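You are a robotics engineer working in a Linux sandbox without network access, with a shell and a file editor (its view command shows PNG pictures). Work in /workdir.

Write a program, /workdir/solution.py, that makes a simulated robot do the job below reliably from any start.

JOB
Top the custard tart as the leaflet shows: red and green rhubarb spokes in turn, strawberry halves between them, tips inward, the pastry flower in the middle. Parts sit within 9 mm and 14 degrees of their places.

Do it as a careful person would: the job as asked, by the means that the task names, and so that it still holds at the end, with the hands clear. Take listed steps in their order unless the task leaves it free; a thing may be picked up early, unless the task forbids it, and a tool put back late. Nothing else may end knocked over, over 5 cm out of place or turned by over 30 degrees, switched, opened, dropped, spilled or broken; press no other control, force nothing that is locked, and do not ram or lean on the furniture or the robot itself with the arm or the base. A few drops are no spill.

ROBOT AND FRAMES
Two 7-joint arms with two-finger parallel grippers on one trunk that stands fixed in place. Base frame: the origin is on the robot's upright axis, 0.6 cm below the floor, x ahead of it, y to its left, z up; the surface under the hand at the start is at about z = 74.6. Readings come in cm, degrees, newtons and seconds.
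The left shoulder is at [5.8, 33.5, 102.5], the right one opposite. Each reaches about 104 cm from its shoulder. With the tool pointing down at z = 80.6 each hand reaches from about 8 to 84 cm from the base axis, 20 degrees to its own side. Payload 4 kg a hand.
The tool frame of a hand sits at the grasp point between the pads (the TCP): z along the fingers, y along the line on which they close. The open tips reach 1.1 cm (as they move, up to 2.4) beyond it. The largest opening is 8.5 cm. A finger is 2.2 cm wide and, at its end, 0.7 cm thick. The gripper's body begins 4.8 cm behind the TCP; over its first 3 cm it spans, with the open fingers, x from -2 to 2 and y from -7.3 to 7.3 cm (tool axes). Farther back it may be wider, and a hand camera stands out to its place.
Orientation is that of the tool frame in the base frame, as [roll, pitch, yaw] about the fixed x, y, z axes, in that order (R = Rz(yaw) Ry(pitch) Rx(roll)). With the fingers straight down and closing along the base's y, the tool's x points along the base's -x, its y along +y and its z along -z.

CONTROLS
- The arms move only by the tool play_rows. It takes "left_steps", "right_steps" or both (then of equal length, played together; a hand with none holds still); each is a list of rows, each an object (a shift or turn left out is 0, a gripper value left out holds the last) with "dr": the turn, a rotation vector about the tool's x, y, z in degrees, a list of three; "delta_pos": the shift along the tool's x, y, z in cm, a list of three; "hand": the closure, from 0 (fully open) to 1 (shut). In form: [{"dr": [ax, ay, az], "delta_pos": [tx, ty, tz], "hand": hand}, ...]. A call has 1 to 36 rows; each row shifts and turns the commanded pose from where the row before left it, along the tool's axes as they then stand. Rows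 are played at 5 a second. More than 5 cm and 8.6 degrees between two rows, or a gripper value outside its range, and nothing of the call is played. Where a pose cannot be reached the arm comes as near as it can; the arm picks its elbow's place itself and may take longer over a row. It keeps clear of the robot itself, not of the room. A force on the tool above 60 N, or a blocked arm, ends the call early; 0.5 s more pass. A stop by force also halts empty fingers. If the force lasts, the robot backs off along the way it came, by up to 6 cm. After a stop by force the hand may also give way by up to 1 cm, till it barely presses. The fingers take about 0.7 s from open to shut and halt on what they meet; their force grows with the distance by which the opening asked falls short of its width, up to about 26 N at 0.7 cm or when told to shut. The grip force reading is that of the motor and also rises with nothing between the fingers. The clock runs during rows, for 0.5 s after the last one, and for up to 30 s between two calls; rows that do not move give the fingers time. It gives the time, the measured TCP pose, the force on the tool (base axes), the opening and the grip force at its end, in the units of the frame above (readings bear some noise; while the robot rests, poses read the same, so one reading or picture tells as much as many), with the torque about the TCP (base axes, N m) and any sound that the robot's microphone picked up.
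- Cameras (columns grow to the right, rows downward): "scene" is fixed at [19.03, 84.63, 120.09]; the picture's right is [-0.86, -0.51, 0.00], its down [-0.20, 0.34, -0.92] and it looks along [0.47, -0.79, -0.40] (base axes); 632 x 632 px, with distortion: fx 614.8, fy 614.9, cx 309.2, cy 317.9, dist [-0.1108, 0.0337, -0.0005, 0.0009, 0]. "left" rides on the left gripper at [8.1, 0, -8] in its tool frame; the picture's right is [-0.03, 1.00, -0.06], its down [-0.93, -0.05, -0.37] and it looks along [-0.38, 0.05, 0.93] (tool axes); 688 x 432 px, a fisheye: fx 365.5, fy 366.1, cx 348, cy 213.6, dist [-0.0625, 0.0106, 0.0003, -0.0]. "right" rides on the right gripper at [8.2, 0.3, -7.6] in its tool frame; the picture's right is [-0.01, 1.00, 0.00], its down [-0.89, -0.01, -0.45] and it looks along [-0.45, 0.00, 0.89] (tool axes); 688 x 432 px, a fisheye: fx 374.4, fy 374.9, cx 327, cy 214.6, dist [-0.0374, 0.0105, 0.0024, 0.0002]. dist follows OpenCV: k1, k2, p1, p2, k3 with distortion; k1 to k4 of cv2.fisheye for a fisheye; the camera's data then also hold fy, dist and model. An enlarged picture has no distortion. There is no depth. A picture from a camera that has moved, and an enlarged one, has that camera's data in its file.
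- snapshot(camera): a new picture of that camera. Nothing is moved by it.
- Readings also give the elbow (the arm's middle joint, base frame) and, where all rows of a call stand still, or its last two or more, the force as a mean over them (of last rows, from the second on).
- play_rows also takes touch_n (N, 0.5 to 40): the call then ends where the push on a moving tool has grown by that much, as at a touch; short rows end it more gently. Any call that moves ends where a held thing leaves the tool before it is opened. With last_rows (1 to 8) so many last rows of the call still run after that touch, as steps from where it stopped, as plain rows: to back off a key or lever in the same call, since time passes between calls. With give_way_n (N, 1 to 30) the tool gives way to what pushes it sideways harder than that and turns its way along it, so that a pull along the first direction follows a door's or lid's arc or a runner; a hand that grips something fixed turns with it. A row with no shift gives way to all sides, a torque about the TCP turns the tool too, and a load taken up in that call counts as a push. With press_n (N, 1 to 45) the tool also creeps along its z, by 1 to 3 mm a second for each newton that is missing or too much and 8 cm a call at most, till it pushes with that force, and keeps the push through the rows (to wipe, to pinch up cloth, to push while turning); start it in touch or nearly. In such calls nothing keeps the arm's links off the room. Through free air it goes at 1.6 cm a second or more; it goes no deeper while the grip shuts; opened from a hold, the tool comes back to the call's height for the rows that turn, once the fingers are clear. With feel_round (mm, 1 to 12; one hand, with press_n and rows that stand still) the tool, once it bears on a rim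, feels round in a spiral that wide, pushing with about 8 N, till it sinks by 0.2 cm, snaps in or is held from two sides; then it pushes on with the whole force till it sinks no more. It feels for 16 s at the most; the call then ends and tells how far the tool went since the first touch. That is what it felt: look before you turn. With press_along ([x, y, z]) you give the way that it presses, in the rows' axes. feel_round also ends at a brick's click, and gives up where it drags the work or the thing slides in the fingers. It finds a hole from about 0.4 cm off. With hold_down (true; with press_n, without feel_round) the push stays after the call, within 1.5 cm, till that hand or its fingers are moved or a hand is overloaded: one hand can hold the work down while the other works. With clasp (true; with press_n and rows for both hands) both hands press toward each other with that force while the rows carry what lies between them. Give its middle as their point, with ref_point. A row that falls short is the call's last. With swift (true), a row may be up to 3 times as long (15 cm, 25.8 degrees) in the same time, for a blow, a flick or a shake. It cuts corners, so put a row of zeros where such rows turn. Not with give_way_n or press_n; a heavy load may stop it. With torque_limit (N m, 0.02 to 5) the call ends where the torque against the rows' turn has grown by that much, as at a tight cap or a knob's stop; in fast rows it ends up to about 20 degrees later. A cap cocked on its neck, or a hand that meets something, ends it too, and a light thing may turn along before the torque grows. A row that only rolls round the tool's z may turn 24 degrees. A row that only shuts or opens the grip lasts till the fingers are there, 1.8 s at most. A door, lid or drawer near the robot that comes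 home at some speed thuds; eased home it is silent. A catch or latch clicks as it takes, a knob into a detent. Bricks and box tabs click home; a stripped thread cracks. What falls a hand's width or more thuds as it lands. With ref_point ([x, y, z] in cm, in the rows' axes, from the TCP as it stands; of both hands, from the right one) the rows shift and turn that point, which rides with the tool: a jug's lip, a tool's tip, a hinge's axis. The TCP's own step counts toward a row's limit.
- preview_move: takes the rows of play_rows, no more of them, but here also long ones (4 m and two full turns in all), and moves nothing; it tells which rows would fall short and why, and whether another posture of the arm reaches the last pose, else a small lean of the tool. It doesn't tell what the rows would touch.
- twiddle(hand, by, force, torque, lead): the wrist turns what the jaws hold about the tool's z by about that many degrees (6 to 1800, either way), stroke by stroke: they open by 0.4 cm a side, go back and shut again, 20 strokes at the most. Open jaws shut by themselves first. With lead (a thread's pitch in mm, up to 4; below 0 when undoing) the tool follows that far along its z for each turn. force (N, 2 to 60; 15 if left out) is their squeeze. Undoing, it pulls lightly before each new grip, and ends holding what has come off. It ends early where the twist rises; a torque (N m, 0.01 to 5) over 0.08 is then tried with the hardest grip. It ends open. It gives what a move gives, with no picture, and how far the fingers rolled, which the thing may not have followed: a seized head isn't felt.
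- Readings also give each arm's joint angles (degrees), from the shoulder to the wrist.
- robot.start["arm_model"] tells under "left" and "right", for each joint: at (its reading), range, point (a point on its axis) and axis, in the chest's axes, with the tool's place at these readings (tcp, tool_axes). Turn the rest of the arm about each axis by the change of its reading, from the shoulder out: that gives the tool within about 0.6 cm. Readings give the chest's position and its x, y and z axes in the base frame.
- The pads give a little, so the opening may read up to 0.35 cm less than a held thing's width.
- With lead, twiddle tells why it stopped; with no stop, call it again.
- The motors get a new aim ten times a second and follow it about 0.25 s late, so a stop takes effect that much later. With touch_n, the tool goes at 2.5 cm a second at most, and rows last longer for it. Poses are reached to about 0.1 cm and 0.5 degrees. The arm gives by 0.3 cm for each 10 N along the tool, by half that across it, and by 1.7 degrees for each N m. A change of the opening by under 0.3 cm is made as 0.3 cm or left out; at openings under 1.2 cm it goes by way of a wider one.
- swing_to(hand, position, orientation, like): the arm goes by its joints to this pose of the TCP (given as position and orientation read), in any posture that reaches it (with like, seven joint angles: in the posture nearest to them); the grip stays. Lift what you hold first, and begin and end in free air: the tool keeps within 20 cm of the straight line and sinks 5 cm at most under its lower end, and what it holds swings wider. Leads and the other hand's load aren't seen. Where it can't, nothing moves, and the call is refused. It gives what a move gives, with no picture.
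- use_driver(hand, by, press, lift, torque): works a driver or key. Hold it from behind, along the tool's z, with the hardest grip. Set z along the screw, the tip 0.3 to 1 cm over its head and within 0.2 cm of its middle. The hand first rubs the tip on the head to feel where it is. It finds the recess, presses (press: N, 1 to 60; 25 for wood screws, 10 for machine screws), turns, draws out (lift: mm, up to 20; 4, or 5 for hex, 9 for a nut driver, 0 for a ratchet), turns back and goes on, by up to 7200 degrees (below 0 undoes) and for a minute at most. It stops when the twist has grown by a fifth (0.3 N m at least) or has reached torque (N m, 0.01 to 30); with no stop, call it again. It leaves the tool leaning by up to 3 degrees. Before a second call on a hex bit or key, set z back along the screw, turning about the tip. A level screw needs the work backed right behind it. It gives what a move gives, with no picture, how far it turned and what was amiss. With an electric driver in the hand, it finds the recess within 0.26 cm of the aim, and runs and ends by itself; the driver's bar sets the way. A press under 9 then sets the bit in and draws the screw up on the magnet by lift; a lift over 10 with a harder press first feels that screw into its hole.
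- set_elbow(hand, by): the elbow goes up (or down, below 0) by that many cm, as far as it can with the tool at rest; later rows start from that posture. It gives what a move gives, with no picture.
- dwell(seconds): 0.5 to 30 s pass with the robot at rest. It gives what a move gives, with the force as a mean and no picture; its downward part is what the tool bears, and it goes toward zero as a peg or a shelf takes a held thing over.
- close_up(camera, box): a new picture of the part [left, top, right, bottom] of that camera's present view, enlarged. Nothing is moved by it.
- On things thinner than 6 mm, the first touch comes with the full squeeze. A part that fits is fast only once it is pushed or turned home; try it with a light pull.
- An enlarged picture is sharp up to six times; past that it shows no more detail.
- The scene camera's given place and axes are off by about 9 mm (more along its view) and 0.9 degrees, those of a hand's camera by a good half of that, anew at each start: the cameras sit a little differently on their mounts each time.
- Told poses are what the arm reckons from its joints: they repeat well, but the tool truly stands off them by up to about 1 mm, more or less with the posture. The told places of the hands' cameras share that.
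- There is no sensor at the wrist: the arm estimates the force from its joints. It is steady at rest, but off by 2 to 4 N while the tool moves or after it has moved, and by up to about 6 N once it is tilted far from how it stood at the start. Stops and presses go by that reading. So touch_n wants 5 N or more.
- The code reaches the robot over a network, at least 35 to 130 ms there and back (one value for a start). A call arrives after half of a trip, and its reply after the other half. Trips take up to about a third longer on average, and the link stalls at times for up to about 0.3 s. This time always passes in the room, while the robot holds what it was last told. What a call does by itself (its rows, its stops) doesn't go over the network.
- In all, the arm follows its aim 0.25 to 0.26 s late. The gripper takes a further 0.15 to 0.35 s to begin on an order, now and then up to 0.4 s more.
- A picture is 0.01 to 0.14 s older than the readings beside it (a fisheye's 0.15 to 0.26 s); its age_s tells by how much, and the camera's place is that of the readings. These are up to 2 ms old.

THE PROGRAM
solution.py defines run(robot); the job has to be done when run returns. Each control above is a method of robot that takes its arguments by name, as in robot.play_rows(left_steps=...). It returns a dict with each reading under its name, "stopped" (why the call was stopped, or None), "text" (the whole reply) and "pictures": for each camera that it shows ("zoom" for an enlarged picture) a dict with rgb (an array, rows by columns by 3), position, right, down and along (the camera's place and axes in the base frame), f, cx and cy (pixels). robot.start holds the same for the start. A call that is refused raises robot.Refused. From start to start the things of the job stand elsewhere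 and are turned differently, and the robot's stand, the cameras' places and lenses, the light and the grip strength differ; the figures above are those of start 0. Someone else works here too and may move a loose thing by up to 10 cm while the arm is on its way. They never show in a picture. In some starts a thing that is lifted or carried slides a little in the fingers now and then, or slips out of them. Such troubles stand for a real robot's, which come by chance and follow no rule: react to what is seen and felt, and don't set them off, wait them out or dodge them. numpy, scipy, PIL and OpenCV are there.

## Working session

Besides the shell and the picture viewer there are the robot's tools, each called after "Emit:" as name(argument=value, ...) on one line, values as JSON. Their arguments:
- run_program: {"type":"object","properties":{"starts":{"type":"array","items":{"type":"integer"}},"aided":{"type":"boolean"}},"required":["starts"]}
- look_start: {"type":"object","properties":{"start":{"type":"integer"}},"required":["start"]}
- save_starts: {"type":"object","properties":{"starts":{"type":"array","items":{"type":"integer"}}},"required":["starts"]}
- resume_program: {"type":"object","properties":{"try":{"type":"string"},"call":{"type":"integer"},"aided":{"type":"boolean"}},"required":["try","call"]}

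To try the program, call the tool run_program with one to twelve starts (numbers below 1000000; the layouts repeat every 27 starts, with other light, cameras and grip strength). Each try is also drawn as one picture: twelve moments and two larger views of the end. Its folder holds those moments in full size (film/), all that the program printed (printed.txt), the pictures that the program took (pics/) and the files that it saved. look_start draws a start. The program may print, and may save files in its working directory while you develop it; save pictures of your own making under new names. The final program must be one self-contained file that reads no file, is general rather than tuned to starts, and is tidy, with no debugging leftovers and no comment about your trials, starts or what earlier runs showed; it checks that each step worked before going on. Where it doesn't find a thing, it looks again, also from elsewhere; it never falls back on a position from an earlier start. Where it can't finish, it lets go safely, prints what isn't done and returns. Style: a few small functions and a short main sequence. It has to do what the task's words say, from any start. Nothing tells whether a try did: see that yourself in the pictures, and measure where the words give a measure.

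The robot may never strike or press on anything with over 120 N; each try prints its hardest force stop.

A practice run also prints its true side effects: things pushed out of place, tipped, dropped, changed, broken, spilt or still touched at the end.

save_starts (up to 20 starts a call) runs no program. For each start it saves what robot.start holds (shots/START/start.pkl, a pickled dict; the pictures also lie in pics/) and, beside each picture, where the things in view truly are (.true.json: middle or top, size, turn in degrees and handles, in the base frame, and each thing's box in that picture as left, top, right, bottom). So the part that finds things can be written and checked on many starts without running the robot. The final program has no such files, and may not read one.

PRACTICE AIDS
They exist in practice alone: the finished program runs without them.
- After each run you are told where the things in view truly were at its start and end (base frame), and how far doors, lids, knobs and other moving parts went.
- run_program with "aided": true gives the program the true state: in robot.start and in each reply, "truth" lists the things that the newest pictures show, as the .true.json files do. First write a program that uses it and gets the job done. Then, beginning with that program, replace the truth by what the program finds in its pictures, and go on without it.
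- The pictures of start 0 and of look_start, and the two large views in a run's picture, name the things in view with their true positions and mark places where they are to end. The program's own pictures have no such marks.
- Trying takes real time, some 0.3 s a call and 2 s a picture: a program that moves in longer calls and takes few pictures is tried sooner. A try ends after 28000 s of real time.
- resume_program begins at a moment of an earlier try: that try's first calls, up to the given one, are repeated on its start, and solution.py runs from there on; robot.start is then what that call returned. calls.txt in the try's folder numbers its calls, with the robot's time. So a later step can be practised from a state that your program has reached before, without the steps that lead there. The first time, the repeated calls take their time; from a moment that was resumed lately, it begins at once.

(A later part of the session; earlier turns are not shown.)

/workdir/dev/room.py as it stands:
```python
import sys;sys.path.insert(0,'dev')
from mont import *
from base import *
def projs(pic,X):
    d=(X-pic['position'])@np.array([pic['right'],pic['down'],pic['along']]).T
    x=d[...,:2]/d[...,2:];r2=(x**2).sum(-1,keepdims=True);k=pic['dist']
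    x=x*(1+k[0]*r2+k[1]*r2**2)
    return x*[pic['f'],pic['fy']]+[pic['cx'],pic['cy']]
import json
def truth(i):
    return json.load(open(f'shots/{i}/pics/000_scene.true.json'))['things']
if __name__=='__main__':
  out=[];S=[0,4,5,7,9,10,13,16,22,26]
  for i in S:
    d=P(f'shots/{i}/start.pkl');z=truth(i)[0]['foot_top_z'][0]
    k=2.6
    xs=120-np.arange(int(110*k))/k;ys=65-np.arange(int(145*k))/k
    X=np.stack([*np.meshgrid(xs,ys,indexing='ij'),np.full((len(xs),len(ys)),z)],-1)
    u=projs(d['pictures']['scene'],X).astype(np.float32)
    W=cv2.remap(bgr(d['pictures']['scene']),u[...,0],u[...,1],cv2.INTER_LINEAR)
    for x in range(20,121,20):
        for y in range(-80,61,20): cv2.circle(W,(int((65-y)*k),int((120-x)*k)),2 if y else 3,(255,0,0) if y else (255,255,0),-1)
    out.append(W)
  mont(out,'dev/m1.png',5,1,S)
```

```bash
cd /workdir; wc dev/p1.py dev/p2.py dev/p3.py; cat dev/p1.py
```

```text
  610  3575 29741 dev/p1.py
  474  2750 23139 dev/p2.py
   82   610  5044 dev/p3.py
 1166  6935 57924 total
"""Top the custard tart as the leaflet shows: flower, red spokes, green spokes, strawberries.

Lengths are in cm and angles in degrees. A pose is a 4 x 4 matrix in the base frame. A part's
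own frame lies in the middle of its flat underside, with x along it (toward a berry's tip).
"""
import copy
import itertools
import math
from collections import Counter, namedtuple
from dataclasses import dataclass, field

import cv2
import numpy as np
from scipy import ndimage
from scipy.optimize import least_squares, linear_sum_assignment, minimize
from scipy.spatial import ConvexHull, cKDTree
from scipy.spatial.transform import Rotation

# The leaflet's plan and the sizes of the things; heights count from the table top.
SPOKE_RADIUS, BERRY_RADIUS = 6.4, 8.15
RIM_OUTER, RIM_INNER, FLUTES, FLUTE_DEPTH = 11.28, 10.38, 40, 0.12
BOARD_TOP, CUSTARD_TOP, RIM_TOP = 0.8, 2.0, 2.7
BOARD_SIZE = np.array([25, 20])
LEAFLET_WIDTH, LEAFLET_BACK, LEAFLET_HEIGHT = 40.6, 15.0, 26.8
FLOWER, RED, GREEN, BERRY = "pastry flower", "red rhubarb", "green rhubarb", "strawberry half"
FULL_GAP = 8.5


# ---------------------------------------------------------------- geometry

def pose(position=(0, 0, 0), yaw=0.0, pitch=0.0, roll=0.0):
    """A pose, or a stack of poses where the angles are arrays."""
    angles = np.stack(np.broadcast_arrays(roll, pitch, yaw), -1)
    matrix = np.tile(np.eye(4), (*angles.shape[:-1], 1, 1))
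    matrix[..., :3, :3] = Rotation.from_euler("xyz", angles, degrees=True).as_matrix()
    matrix[..., :3, 3] = position
    return matrix


def nudge(vector):
    """The pose given by a shift and a rotation vector in radians."""
    matrix = np.eye(4)
    matrix[:3, :3] = cv2.Rodrigues(np.array(vector[3:], float))[0]
    matrix[:3, 3] = vector[:3]
    return matrix


def moved(frame, points):
    """Points given in a frame, or in each frame of a stack, as they lie in the base frame."""
    points = np.asarray(points)
    origin = frame[..., None, :3, 3] if frame.ndim == 3 and points.ndim == 2 else frame[..., :3, 3]
    return (frame[..., :3, :3] @ points if points.ndim == 1 else points @ frame[..., :3, :3].swapaxes(-1, -2)) + origin


def yaw_of(frame):
    return math.degrees(math.atan2(frame[1, 0], frame[0, 0]))


def tilt_of(frame):
    return math.degrees(math.acos(np.clip(frame[2, 2], -1, 1)))


def wrap(angle, period=360):
    return (angle + period / 2) % period - period / 2


def apart(a, b):
    """The distance as seen from above."""
    return np.linalg.norm(np.asarray(a)[..., :2] - np.asarray(b)[..., :2], axis=-1)


def ring(radius, height, count):
    angle = np.arange(count) * 2 * np.pi / count
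    return np.stack([radius * np.cos(angle), radius * np.sin(angle), np.full(count, height)], -1)


def grid(low, high, height, step):
    x, y = np.mgrid[low[0]:high[0]:step, low[1]:high[1]:step]
    return np.stack([x, y, np.full(x.shape, height)], -1)


# ---------------------------------------------------------------- shapes of the parts

class Shape:
    """A part's body, and points along the edges of its convex, coloured portion."""

    def __init__(self, colour, symmetry, corners, body=None, toppled=()):
        self.colour, self.symmetry = colour, symmetry
        hull = ConvexHull(corners)
        points, normals = [], []
        for face, (triangle, neighbours) in enumerate(zip(hull.simplices, hull.neighbors)):
            for corner, other in enumerate(neighbours):
                pair = hull.equations[[face, other], :3]
                if face < other and pair[0] @ pair[1] < 0.99999:
                    a, b = corners[np.delete(triangle, corner)]
                    count = math.ceil(np.linalg.norm(a - b) / 0.25)
                    points += [a + (b - a) * (i + 0.5) / count for i in range(count)]
                    normals += [pair] * count
        self.points, self.normals = np.array(points), np.array(normals)
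        self.skin = abs(self.normals[..., 0]) < 0.999          # cut ends are pale
        self.body = self.points if body is None else body
        self.faces = ConvexHull(self.body).equations
        self.middle = (self.body.min(0) + self.body.max(0)) / 2
        turns = [pose(pitch=pitch, roll=roll) @ pose(-self.middle) for pitch, roll in ((0, 0), *toppled)]
        self.rests = [pose([0, 0, -moved(turn, self.body)[:, 2].min()]) @ turn for turn in turns]


def loft(profile, section):
    return np.array([(x, scale * y, scale * z) for x, scale in profile for y, z in section])


def make_shapes():
    arch = np.linspace(0, np.pi, 11)
    berry = loft([(1.6, 0), (1.55, 0.26), (1.43, 0.48), (1.1, 0.82), (0.7, 1.09), (0.3, 1.26),
                  (-0.1, 1.36), (-0.5, 1.4), (-0.9, 1.36), (-1.3, 1.25), (-1.6, 1.03)],
                 list(zip(np.cos(arch), 1.06 * np.sin(arch))))
    side = [(0.9, 0), (0.9, 0.55), (0.8, 0.98), (0.58, 1.25), (0.22, 1.4)]
    stick = loft([(-2.9, 1), (2.9, 1)], side + [(-y, z) for y, z in side])
    jam = np.vstack([ring(0.83, 0.92, 20), ring(0.7, 1.1, 20), ring(0.3, 1.2, 20)])
    pastry = np.vstack([ring(r, z, 40) for r, z in ((2.35, 0), (2.35, 0.9), (1.6, 1), (0.7, 1.2))])
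    rolled = [(0, 97), (0, -97), (0, 180)]
    return {FLOWER: Shape("red", 45, jam, pastry),
            RED: Shape("red", 180, stick, toppled=rolled),
            GREEN: Shape("green", 180, stick, toppled=rolled),
            BERRY: Shape("red", 360, berry, toppled=[(-89.9, 0), (0, 180)])}


SHAPES = make_shapes()


@dataclass(eq=False)
class Part:
    kind: str
    pose: np.ndarray

    @property
    def shape(self):
        return SHAPES[self.kind]

    @property
    def middle(self):
        return moved(self.pose, self.shape.middle)

    @property
    def body(self):
        return moved(self.pose, self.shape.body)


def tip_reach(gap):
    """How far the fingertips stand out beyond the TCP."""
    return float(np.interp(gap, [1.8, 2.8, 4, 6, 7.3, FULL_GAP], [2.43, 2.38, 2.27, 1.92, 1.58, 1.1]))


# ---------------------------------------------------------------- pictures

def surroundings(score):
    """The level that a colour score has on the large surfaces near each pixel."""
    small = ndimage.maximum_filter(ndimage.median_filter(score[4::8, 4::8], 25), 5)
    return cv2.resize(small, score.shape[::-1])


def edge_distance(chroma, seeds):
    """Grow sure pixels to the colour edge; give each pixel's signed distance from that edge."""
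    seeds = ndimage.binary_opening(seeds, np.ones((3, 3)))
    near = ndimage.binary_fill_holes(ndimage.binary_dilation(seeds, iterations=7))
    nearest = ndimage.distance_transform_edt(near, return_distances=False, return_indices=True)
    behind = cv2.blur(chroma, (3, 3))[tuple(nearest)]
    weight = seeds.astype(np.float32)
    own = cv2.blur(chroma * weight[..., None], (21, 21)) / (cv2.blur(weight, (21, 21))[..., None] + 1e-6)
    contrast = np.linalg.norm(own - behind, axis=-1) + 1e-6
    mask = near & (((chroma - behind) * (own - behind)).sum(-1) / contrast > np.clip(0.27 * contrast, 0.09, 0.24))
    mask = cv2.morphologyEx(mask.astype(np.uint8), cv2.MORPH_CLOSE, np.ones((3, 3)))
    mask = ndimage.binary_opening(ndimage.binary_fill_holes(mask), np.ones((3, 3))).astype(np.uint8)
    inside, outside = (cv2.distanceTransform(m, cv2.DIST_L2, 5) for m in (mask, 1 - mask))
    return cv2.GaussianBlur(np.where(mask, 0.5 - inside, np.minimum(outside, 200) - 0.5), (0, 0), 0.8)


class View:
    """A picture of a hand's camera, with the maps that the searches work on."""

    def __init__(self, picture, tool, gap, mount):
        self.picture, self.tool = picture, tool
        self.told = np.eye(4)
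        self.told[:3] = np.array([picture[key] for key in ("right", "down", "along", "position")]).T
        self.set_mount(mount)
        self.log = np.log(cv2.GaussianBlur(picture["rgb"].astype(np.float32), (0, 0), 0.8) + 3)
        chroma = self.log[..., [0, 2]] - self.log[..., 1:2]
        red, blue = chroma[..., 0], chroma[..., 1]
        redness, greenness = red + 0.5 * blue, -red - 0.35 * blue
        seeds = {"red": redness > np.maximum(surroundings(redness) + 0.3, 0.58),
                 "green": (greenness > np.maximum(surroundings(greenness), -0.03) + 0.16)
                 & (blue < -0.25) & (red < 0.09)}
        self.edges = {colour: edge_distance(chroma, mask) for colour, mask in seeds.items()}
        self.free = self.free_of_fingers(gap)
        self.greyness = np.maximum(np.percentile((red - blue)[self.free > 0], 75) - (red - blue), 0)

    def set_mount(self, mount):
        """Correct the camera's told pose by the error of its mount."""
        self.camera = self.told @ mount
        self.eye = self.camera[:3, 3]

    def free_of_fingers(self, gap):
        free = np.zeros(self.log.shape[:2], np.uint8)
        free[3:-3, 3:-3] = 1
        levels = [(1.3, -0.12, 1.0, tip_reach(gap) + 0.2), (1.4, -0.12, 1.9, tip_reach(gap) - 3.5),
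                  (2.2, -0.3, 4.5, tip_reach(gap) - 4.6), (2.2, -2.5, 6.0, tip_reach(gap) - 7.5)]
        for side, pair in itertools.product((1, -1), zip(levels, levels[1:])):
            corners = [(x, side * (gap / 2 + y), z) for half, inner, outer, z in pair
                       for x in (-half, half) for y in (inner, outer)]
            cv2.fillConvexPoly(free, cv2.convexHull(self.project(moved(self.tool, corners)).astype(np.int32)), 0)
        return free

    def project(self, points):
        local = (points - self.eye) @ self.camera[:3, :3]
        aside = np.hypot(local[..., 0], local[..., 1]) + 1e-9
        angle, lens = np.arctan2(aside, local[..., 2]), self.picture
        scale = angle * np.polyval([*lens["dist"][::-1], 1], angle ** 2) / aside
        return local[..., :2] * scale[..., None] * [lens["f"], lens["fy"]] + [lens["cx"], lens["cy"]]

    def rays(self, pixels):
        """Lines of sight in the camera's axes."""
        lens = self.picture
        matrix = np.array([[lens["f"], 0, lens["cx"]], [0, lens["fy"], lens["cy"]], [0, 0, 1]])
        flat = cv2.fisheye.undistortPoints(pixels[None].astype(float), matrix, np.array(lens["dist"]))[0]
        return np.column_stack([flat, np.ones(len(flat))])

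    def sample(self, image, points, order=1):
        where = np.moveaxis(self.project(points)[..., ::-1], -1, 0)
        if image.ndim == 3:
            layers = np.moveaxis(image, -1, 0)
            return np.stack([ndimage.map_coordinates(i, where, order=order, mode="nearest") for i in layers], -1)
        return ndimage.map_coordinates(image, where, order=order, mode="nearest")

    def sees(self, points):
        return self.sample(self.free, points, 0) > 0

    def without(self, parts):
        """This view, blind where the given parts show."""
        view = copy.copy(self)
        view.free = self.free.copy()
        for part in parts:
            outline = cv2.convexHull(self.project(part.body).round().astype(np.int32))
            cv2.fillConvexPoly(view.free, outline, 0)
            cv2.polylines(view.free, [outline], True, 0, 5)
        return view


def vote(views, points, mask_of):
    """Count the views that see each point, and the share of them in which it lies in a mask."""
    seen = np.array([view.sees(points) for view in views])
    hits = np.array([view.sample(mask_of(view), points, 0) for view in views])
    return seen.sum(0), (seen & hits).sum(0) / np.maximum(seen.sum(0), 1)


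# ---------------------------------------------------------------- finding the parts

LOOSE = np.array([2, 2, 0.6, 0.5, 0.5, 2])          # how far a fit may stray: cm and radians
LEVEL = np.array([2, 2, 1e-3, 1e-3, 1e-3, 2])
SURE_FIT, GOOD_FIT, POOR_FIT = 0.05, 0.13, 0.19      # mean misfits of an outline


def outline_errors(part, view):
    """Points on the part's outline, how far outside its colour patch they lie, and the slope of that."""
    shape = part.shape
    eye = (view.eye - part.pose[:3, 3]) @ part.pose[:3, :3]
    front = np.einsum("nfk,nk->nf", shape.normals, eye - shape.points) > 0
    on_outline = (front & shape.skin).sum(1) == 1
    if part.kind == BERRY:                                      # its cut end is partly red
        on_outline &= front.sum(1) == 1
    points = moved(part.pose, shape.points[on_outline])
    seen = view.sees(points)
    points = points[seen & (seen.sum() > 0.3 * len(points))]
    probes = points + 0.03 * np.eye(4, 3, -1)[:, None]
    error = view.sample(view.edges[shape.colour], probes)
    error = error * np.linalg.norm(points - view.eye, axis=1) / view.picture["f"]
    return points, error[0], (error[1:] - error[0]).T / 0.03


def misfit(part, views):
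    """The mean error of the outline; of several views the worst is left out, for glare may spoil it."""
    errors = [outline_errors(part, view)[1] for view in views]
    means = sorted(abs(np.clip(error, -0.5, 0.3)).mean() for error in errors if len(error))
< truncated lines 302-343 >
...f likeliest(explanations, views):
    part = min(explanations, key=lambda pair: pair[0] * (misfit(pair[1], views) + 0.015))[1]
    if part.kind == FLOWER:
        part.pose = part.pose @ pose(yaw=wrap(petal_yaw(part, views) - yaw_of(part.pose), 45))
    return part


def overlap(a, b):
    """Whether two parts would have to be inside each other."""
    return any((moved(np.linalg.inv(p.pose), q.body) @ p.shape.faces[:, :3].T + p.shape.faces[:, 3]).max(1).min() < -0.45
               for p, q in ((a, b), (b, a))) if apart(a.middle, b.middle) < 6 else False


def resting(kind, spot, levels, yaws, rests):
    return [Part(kind, pose([*spot[:2], z], yaw) @ rest) for z in levels for yaw in yaws for rest in rests]


# ---------------------------------------------------------------- finding the tart, the leaflet and the boards

WORK_AREA = (36, -54), (94, 62)
CLEAR_RIM = 0.28


def edge_map(view, area):
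    """The strength of colour edges on a level grid, as a function of their direction."""
    colours = view.sample(view.log, area)
    along_x, along_y = (ndimage.gaussian_filter(colours, (1, 1, 0), order=o) for o in ((1, 0, 0), (0, 1, 0)))
    tensor = np.stack([(a * b).sum(-1) for a, b in ((along_x, along_x), (along_x, along_y), (along_y, along_y))])
    return tensor * view.sees(area)


def rough_tart(views, height, step=0.2):
    """The middle of the best circle of the rim's size."""
    area = grid(*WORK_AREA, height, step)
    x, y = np.mgrid[-60:61, -60:61] * step
    radius = np.hypot(x, y) + 1e-6
    band = ((radius > RIM_INNER - 0.3) & (radius < RIM_OUTER + 0.3)) / radius ** 2
    score = 0
    for view in views:
        xx, xy, yy = edge_map(view, area)
        strength = xx + yy + 0.06 ** 2
        score += cv2.filter2D((xx - yy) / strength, -1, band * (x * x - y * y), borderType=cv2.BORDER_CONSTANT)
        score += cv2.filter2D(2 * xy / strength, -1, band * 2 * x * y, borderType=cv2.BORDER_CONSTANT)
    return area[np.unravel_index(score.argmax(), score.shape)]


def fit_rim(views, middle):
    """Match both edges of the fluted rim near a guess: its middle, a crest's direction, and how well it shows."""
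    outward = ring(1, 0, 6 * FLUTES + 1)
    angle = np.arctan2(outward[:, 1], outward[:, 0])

    def mismatch(guess):
        wave = FLUTE_DEPTH * np.cos(FLUTES * (angle - guess[2] / RIM_OUTER))
        radii = np.add.outer(np.add.outer([RIM_INNER, RIM_OUTER], [-0.08, 0.08]), wave)
        darkening = []
        for view in views:
            points = radii[..., None] * outward + middle + [*guess[:2], RIM_TOP - CUSTARD_TOP]
            points[0, :, outward @ (view.eye - middle) < RIM_INNER, 2] = middle[2]      # the wall's foot shows
            brightness = view.sample(view.log[..., 1], points)
            darkening += list((brightness[:, 0] - brightness[:, 1])[view.sees(points[:, 0])])
        return -np.tanh(np.array(darkening) / 0.15).sum() / max(len(darkening), 4 * FLUTES)

    shifts = np.arange(-1.2, 1.3, 0.3)
    start = np.array(min(itertools.product(shifts, shifts, (0, 0.6, 1.2)), key=mismatch))
    best = minimize(mismatch, start, method="Nelder-Mead",
                    options=dict(initial_simplex=start + 0.15 * np.eye(4, 3, -1), xatol=0.01))
    return middle + [*best.x[:2], 0], math.degrees(best.x[2] / RIM_OUTER), -best.fun


def greyness(views, area):
    """How much greyer than the table the views show each point of a grid."""
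    seen = np.array([view.sees(area) for view in views])
    return (seen * [view.sample(view.greyness, area) for view in views]).sum(0) / np.maximum(seen.sum(0), 1)


def best_match(views, middle, low, high, yaws, score_of, step=0.2):
    """The pose at which a pattern of greyness scores best, between low and high from a middle."""
    corner = middle - 62
    whole, best = greyness(views, grid(corner, middle + 62, middle[2], step)), (-np.inf, None)
    for yaw in yaws:
        area = moved(pose(middle + [*np.add(low, high) / 2, 0], yaw), grid((-36, -36), (36, 36), 0, step))
        score = score_of(ndimage.map_coordinates(whole, np.moveaxis(area - corner, -1, 0)[:2] / step, order=1), step)
        score[~(((area - middle)[..., :2] > low) & ((area - middle)[..., :2] < high)).all(-1)] = -np.inf
        if score.max() > best[0]:
            best = score.max(), pose(area[np.unravel_index(score.argmax(), score.shape)], yaw)
    return best[1]


def rises(grey, axis):
    return np.tanh(ndimage.gaussian_filter1d(grey, 1.2, axis, order=1) / 0.08)


def find_leaflet(views, tart_foot):
    """The middle of the leaflet's foot: a white edge of known length behind the tart."""
    def score(grey, step):
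        edge, length = rises(grey, 0), round(LEAFLET_WIDTH / step)
        return 2 * ndimage.uniform_filter1d(edge, length, 1) - ndimage.uniform_filter1d(edge, length + 30, 1)

    return best_match(views, tart_foot, (9, -13), (32, 13), range(-20, 21), score)


def find_board(views, level, side):
    """The middle of the grey board on one side of the tart."""
    def score(grey, step):
        cells, total = (BOARD_SIZE / step).astype(int), 0
        for axis in (0, 1):
            edge = ndimage.uniform_filter1d(rises(grey, axis), cells[1 - axis], 1 - axis)
            total += np.roll(edge, cells[axis] // 2, axis) - np.roll(edge, -(cells[axis] // 2), axis)
        return total

    return best_match(views, level, (-16, 28 * side - 12), (16, 28 * side + 12), np.arange(-90, 90, 1.5), score)


# ---------------------------------------------------------------- a camera's mount

def patch_rays(view, height):
    """Lines of sight to the middles of the colour patches that are as large as a part."""
    mask = np.minimum(view.edges["red"], view.edges["green"]) < 0
    _, labels, stats, middles = cv2.connectedComponentsWithStats(mask.astype(np.uint8))
    rays = view.rays(middles)
    rays /= np.linalg.norm(rays, axis=1, keepdims=True)
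    steepness = np.maximum(-rays @ view.camera[2, :3], 0.1)
    size = stats[:, cv2.CC_STAT_AREA] * ((view.eye[2] - height) / steepness / view.picture["f"]) ** 2
    whole = ~np.isin(np.arange(len(rays)), labels[view.free == 0])
    return rays[whole & (size > 4) & (size < 14) & (steepness > 0.6)]


def rough_mount(views, height):
    """The mount error with which the views agree on where the colour patches lie."""
    sights = [patch_rays(view, height) for view in views]

    def disagreement(vector):
        spots = []
        for view, rays in zip(views, sights):
            camera = view.told @ nudge(vector)
            rays = rays @ camera[:3, :3].T
            spots.append((camera[:3, 3] + rays * (height - camera[2, 3]) / rays[:, 2:])[:, :2])
        gaps = np.vstack([(a[:, None] - b).reshape(-1, 2) for a, b in itertools.combinations(spots, 2)])
        return gaps

    vector, spread = np.zeros(6), np.array([0.5, 0.5, 0.5, 0.01, 0.01, 0.01])
    for limit in (2.5, 1.2, 0.7):
        same = np.linalg.norm(disagreement(vector), axis=1) < limit
        vector = least_squares(lambda v: np.append(disagreement(v)[same], 0.15 * v / spread), vector,
                               x_scale=spread, loss="soft_l1", f_scale=0.15).x
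    return nudge(vector)


def refine_mount(mount, views, parts):
    """Fit the mount error together with the places of parts that lie flat."""
    parts = [part for part in parts if tilt_of(part.pose) < 1 and part.kind != FLOWER]
    for _ in range(4):
        stiffness, pull = np.diag(np.array([0.5, 0.5, 0.5, 0.01, 0.01, 0.01]) ** -2), np.zeros(6)
        for part in parts:
            blocks = []
            for view in views:
                points, errors, slopes = outline_errors(part, view)
                axes = view.camera[:3, :3]
                blocks.append(np.column_stack([
                    slopes[:, :2], np.cross(points - part.middle, slopes)[:, 2], np.ones(len(points)),
                    slopes @ axes, np.cross(points - view.eye, slopes) @ axes, errors])
                    * robust_weights(errors, 0.1)[:, None])
            own, rest = np.hsplit(np.vstack(blocks), [4])
            rest = rest - own @ np.linalg.lstsq(own, rest, rcond=None)[0]
            stiffness += rest[:, :6].T @ rest[:, :6]
            pull += rest[:, :6].T @ rest[:, 6]
        mount = mount @ nudge(np.linalg.solve(stiffness, pull))
        for view in views:
            view.set_mount(mount)
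        parts = [fit(part, views, LEVEL, 3) for part in parts]
    return mount


# ---------------------------------------------------------------- what is known of the table

def places(tart):
    """The parts as they are to lie, in the order of the leaflet's steps."""
    def spread(kind, radius, angles):
        return [Part(kind, tart @ pose(yaw=angle) @ pose([radius, 0, 0], 180)) for angle in angles]

    return ([Part(FLOWER, tart)] + spread(RED, SPOKE_RADIUS, range(0, 360, 90))
            + spread(GREEN, SPOKE_RADIUS, range(45, 360, 90)) + spread(BERRY, BERRY_RADIUS, np.arange(22.5, 360, 45)))


def fills(part, place, shift=0.5, turn=9):
    return (part.kind == place.kind and apart(part.middle, place.middle) < shift and tilt_of(part.pose) < 12
            and abs(wrap(yaw_of(part.pose) - yaw_of(place.pose), part.shape.symmetry)) < turn)


@dataclass
class Scene:
    table: float
    tart: np.ndarray = None                             # on the custard's middle, x along a red spoke
    leaflet: np.ndarray = None
    boards: list = None
    parts: list = field(default_factory=list)
    failures: list = field(default_factory=list)        # tool poses at which a step went wrong

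    def on_tart(self, points):
        return apart(points, self.tart[:3, 3]) < RIM_OUTER

    def open_places(self, *tolerance):
        return [place for place in places(self.tart) if not any(fills(p, place, *tolerance) for p in self.parts)]

    def loose_parts(self):
        plan = places(self.tart)
        return [part for part in self.parts if not any(fills(part, place) for place in plan)]

    def lacks_parts(self):
        return bool(Counter(place.kind for place in places(self.tart)) - Counter(part.kind for part in self.parts))

    def behind_leaflet(self, points):
        local = moved(np.linalg.inv(self.leaflet), points)
        return (local[..., 0] > 0) & (abs(local[..., 1]) < LEAFLET_WIDTH / 2 + 0.3 * local[..., 0])

    def locate_tart(self, views):
        """Find the tart. The pattern follows the parts on it, or else faces the leaflet."""
        middle, crest, clarity = fit_rim(views, rough_tart(views, self.table + CUSTARD_TOP))
        if clarity > CLEAR_RIM:
            facing = 0 if self.leaflet is None else yaw_of(self.leaflet)
            turns = sorted(wrap(crest - facing + np.arange(0, 90, 360 / FLUTES), 90), key=abs)
            self.tart = max((pose(middle, facing + turn) for turn in turns), key=lambda tart: sum(
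                fills(part, place) for place in places(tart) for part in self.parts))
        return clarity > CLEAR_RIM

    def locate_fixtures(self, views):
        foot = self.tart[:3, 3] - [0, 0, CUSTARD_TOP]
        self.leaflet = find_leaflet(views, foot)
        self.boards = [find_board(views, foot + [0, 0, BOARD_TOP], side) for side in (1, -1)]

    def depth_on_board(self, spot):
        """How far a spot lies inside a board's edge; below zero outside it."""
        return max((BOARD_SIZE / 2 - abs(moved(np.linalg.inv(board), spot)[:2])).min() for board in self.boards)

    def levels_at(self, spot, doubt):
        """The heights of the surfaces on which a part may rest whose middle is within doubt of this spot."""
        if self.on_tart(spot):
            return [self.table + CUSTARD_TOP]
        depth = self.depth_on_board(spot)
        return [self.table] * (depth < doubt - 0.7) + [self.table + BOARD_TOP] * (depth > -doubt)

    def explanations(self, colour, spots, views):
        """Parts that may make a colour patch, lying flat, leaning or toppled, each with the odds against it."""
        first = best_fit([Part(kind, pose([*spot[:2], np.mean(self.levels_at(spot, 2))], yaw))
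                          for kind, shape in SHAPES.items() if shape.colour == colour
                          for spot in spots for yaw in range(0, shape.symmetry, 45)], views)
        shape, spot, leaning = first.shape, first.middle, fit(first, views)
        frames = [pose([*spot[:2], z], yaw_of(first.pose) + turn) for z in self.levels_at(spot, 0.5)
                  for turn in range(0, 360, 60 if first.kind == BERRY else 360)]
        steep = math.sin(math.radians(tilt_of(leaning.pose))) * np.ptp(shape.body[:, 0]) > 0.8 * BOARD_TOP
        return [(1.1 if steep and -3 < self.depth_on_board(spot) < 0.3 else 1.6, leaning)] + [
            (odds, best_fit([Part(first.kind, frame @ rest) for frame in frames for rest in rests], views))
            for odds, rests in ((1, shape.rests[:1]), (1.4, shape.rests[1:])) if rests]

    def confirm(self, part, views):
        """Correct a part's pose by new views, or forget the part if they do not show it so."""
        self.parts.remove(part)
        views = [view.without(self.parts) for view in views]
        found = fit(part, views, LEVEL)
        if misfit(found, views) > POOR_FIT or apart(found.middle, part.middle) > 1:
            return False
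        rivals = self.explanations(part.shape.colour, [found.middle], views) if misfit(found, views) > SURE_FIT else []
        if likeliest([(0.7, found), *rivals], views) is not found:
            return False
        part.pose = found.pose
        self.parts.append(part)
        return True

    def locate_parts(self, views, spot, reach=22):
        """Check the known parts around a spot, and add those that are new."""
        for part in [part for part in self.parts if apart(part.middle, spot) < reach - 2]:
            self.confirm(part, views)
        area = grid(spot - reach, spot + reach, self.table + BOARD_TOP + 0.5, 0.2)
        area[self.on_tart(area), 2] = self.table + CUSTARD_TOP + 0.8
        for colour in ("red", "green"):
            unexplained = [view.without(self.parts) for view in views]
            seen, share = vote(unexplained, area, lambda view: view.edges[colour] < 1)
            patches = (seen > 1) & (share > 0.7) & ~self.behind_leaflet(area) & (apart(area, spot) < reach)
            while (depth := ndimage.distance_transform_edt(patches)).max() > 1.5:
                peak = area[np.unravel_index((ndimage.uniform_filter(depth, 3) * patches).argmax(), depth.shape)]
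                spots = [peak, area[patches & (apart(area, peak) < 4)].mean(0)]
                patches &= apart(area, peak) > 1.2
                part = likeliest(self.explanations(colour, spots, unexplained), unexplained)
                if misfit(part, unexplained) < GOOD_FIT and not any(overlap(part, other) for other in self.parts):
                    self.parts.append(part)
                    unexplained = [view.without([part]) for view in unexplained]
                    patches[patches] = cKDTree(part.body[:, :2]).query(area[patches][:, :2])[0] > 0.6
```

```bash
cd /workdir; sed -n 298,346p dev/p1.py; cat dev/t8.py; cat dev/mk.sh; cat dev/ed.py
```

```text
                                rows.T @ (errors * weights) + strayed / freedom ** 2)
        strayed += step
        part.pose[:3, 3] -= pivot
        part.pose = nudge(step) @ part.pose
        part.pose[:3, 3] += pivot
    return part


def petal_yaw(flower, views):
    """The direction of one of the flower's eight petals."""
    wave, circle = 0, np.exp(8j * np.arange(96) * 2 * np.pi / 96)
    rings = np.array([ring(r, 0.55, 96) for r in (1.6, 2.2, 2.35, 2.5, 2.65, 3.1)]) + flower.pose[:3, 3]
    for view in views:
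        colours = view.sample(view.log, rings)
        colours = colours - 0.9 * colours.mean(-1, keepdims=True)
        pastry = colours[1:-1].mean(0) @ (np.median(colours[0], 0) - np.median(colours[-1], 0))
        wave += ((pastry - pastry.mean()) * view.sees(rings[2])) @ circle
    return np.degrees(np.angle(wave)) / 8


def best_fit(guesses, views):
    """Fit all guesses roughly and the likeliest ones finely, each at its own height and tilt."""
    rough = sorted((fit(guess, views, LEVEL, 5) for guess in guesses), key=lambda part: misfit(part, views))
    return min((fit(part, views, LEVEL) for part in rough[:3]), key=lambda part: misfit(part, views))


def likeliest(explanations, views):
    part = min(explanations, key=lambda pair: pair[0] * (misfit(pair[1], views) + 0.015))[1]
    if part.kind == FLOWER:
        part.pose = part.pose @ pose(yaw=wrap(petal_yaw(part, views) - yaw_of(part.pose), 45))
    return part


def overlap(a, b):
    """Whether two parts would have to be inside each other."""
    return any((moved(np.linalg.inv(p.pose), q.body) @ p.shape.faces[:, :3].T + p.shape.faces[:, 3]).max(1).min() < -0.45
               for p, q in ((a, b), (b, a))) if apart(a.middle, b.middle) < 6 else False


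def resting(kind, spot, levels, yaws, rests):
    return [Part(kind, pose([*spot[:2], z], yaw) @ rest) for z in levels for yaw in yaws for rest in rests]


# ---------------------------------------------------------------- finding the tart, the leaflet and the boards

WORK_AREA = (36, -54), (94, 62)
CLEAR_RIM = 0.28


import sys;sys.path.insert(0,'dev')
from lv import *
from room import truth
from multiprocessing import Pool
M=P('dev/mounts.pkl')
def load6(f,mount):
    p=P(f);T=np.eye(4);T[:3,3],T[:3,:3]=p['tool'];return View(p,T,p['gap'],mount)
def judge(S,V,T,spot,reach,known=()):
    o=[];E=[];extra=[]
    for p in S.parts:
        t=min(T,key=lambda t:apart(p.middle,t.middle));e=p.middle-t.middle;W=[v.without([q for q in S.parts if q is not p]) for v in V]
        if apart(e,[0,0])>1.5: extra.append(p.kind[0]+('' if tilt_of(p.pose)<5 else '!'));continue
        if t.kind==BERRY and min(t.size[:2])<2.7: continue
        ye=wrap(yaw_of(p.pose)-yaw_of(t.pose),p.shape.symmetry)
        if t.tilt>4 or tilt_of(p.pose)>5 or t.kind!=p.kind or abs(ye)>8 or abs(e).max()>.3:
            ex=S.explanations(p.shape.colour,[p.middle],W)
            o.append(f"{t.kind[0]}{p.kind[0]} T{t.tilt}/{tilt_of(p.pose):.0f} y{ye:.0f} e{abs(e).max():.1f} d{S.depth_on_board(p.middle):.1f} "+'/'.join('%.0f'%(1000*misfit(q,W)) for _,q in ex))
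    miss=[t.kind[0] for t in T if apart(t.middle,spot)<reach-2 and min([apart(t.middle,p.middle) for p in S.parts]+[9])>1.5 and not(t.kind==BERRY and min(t.size[:2])<2.7)]
    return f"{len(S.parts)}+{''.join(extra)}"+(f" MISS{miss}" if miss else '')+(f' {o}' if o else '')
def job(d):
    i=int(d.split('start')[1]);out=[]
    if '006' in d:
        T0=truth(i);z=T0[0]['foot_top_z'][0];A=[load6(f'{d}/{h}{k}.pkl',M[i,h]) for h in('left','right') for k in range(5)];G=[(A[:4],1,T0),(A[5:9],-1,T0)]
    else:
        z=P(d+'/survey.pkl')['table'];A=[load(d,n) for n in numbers(d)[:16]];G=[]
        for ns,sp in groups(d,650 if '008' not in d else int([l for l in open(d+'/log.txt') if 'True 2.8' in l][0].split('#')[1].split(']')[0])):
            V=[load(d,n) for n in ns];T={tuple(t['centre']):t for v in V for t in things(v.r['truth'])};G.append((V,sp,list(T.values())))
    S=Scene(z);S.locate_tart(A if '006' in d else A[:4]+A[8:12]);S.locate_fixtures(A)
    for V,sp,T in G:
        reach=26 if np.isscalar(sp) else 22
        if np.isscalar(sp): sp=S.tart[:2,3]+[0,26*sp]
        S.parts=[];S.locate_parts(V,sp,reach);S.locate_parts(V,sp,reach);out.append(judge(S,V,true_parts(T),sp,reach))
    return f"{i} {' '.join(str((b-S.tart)[:2,3].round(1))+str(round(yaw_of(b))) for b in [S.leaflet]+S.boards)} "+' | '.join(out)
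if __name__=='__main__':
    for r in Pool(2).imap(job,sorted(sum((glob.glob(f'runs/{a}*') for a in sys.argv[1:]),[]))): print(r.replace("'",''),flush=True)
cd /workdir; cat dev/p1.py dev/p2.py > dev/sol.py
if [ "$1" = final ]; then cp dev/sol.py solution.py; else cat dev/sol.py dev/p3.py $1 > solution.py; fi
python -c "import ast;ast.parse(open('solution.py').read())"
class Ed:
    def __init__(s,f): s.f=f;s.s=open(f).read()
    def __call__(s,a,b):
        assert s.s.count(a)==1,(s.s.count(a),a)
        s.s=s.s.replace(a,b);open(s.f,'w').write(s.s)
    def between(s,a,b,new):
        assert s.s.count(a)==1,(s.s.count(a),a)
        i=s.s.index(a);j=s.s.index(b,i) if b else len(s.s)
        s.s=s.s[:i]+new+s.s[j:];open(s.f,'w').write(s.s)
```

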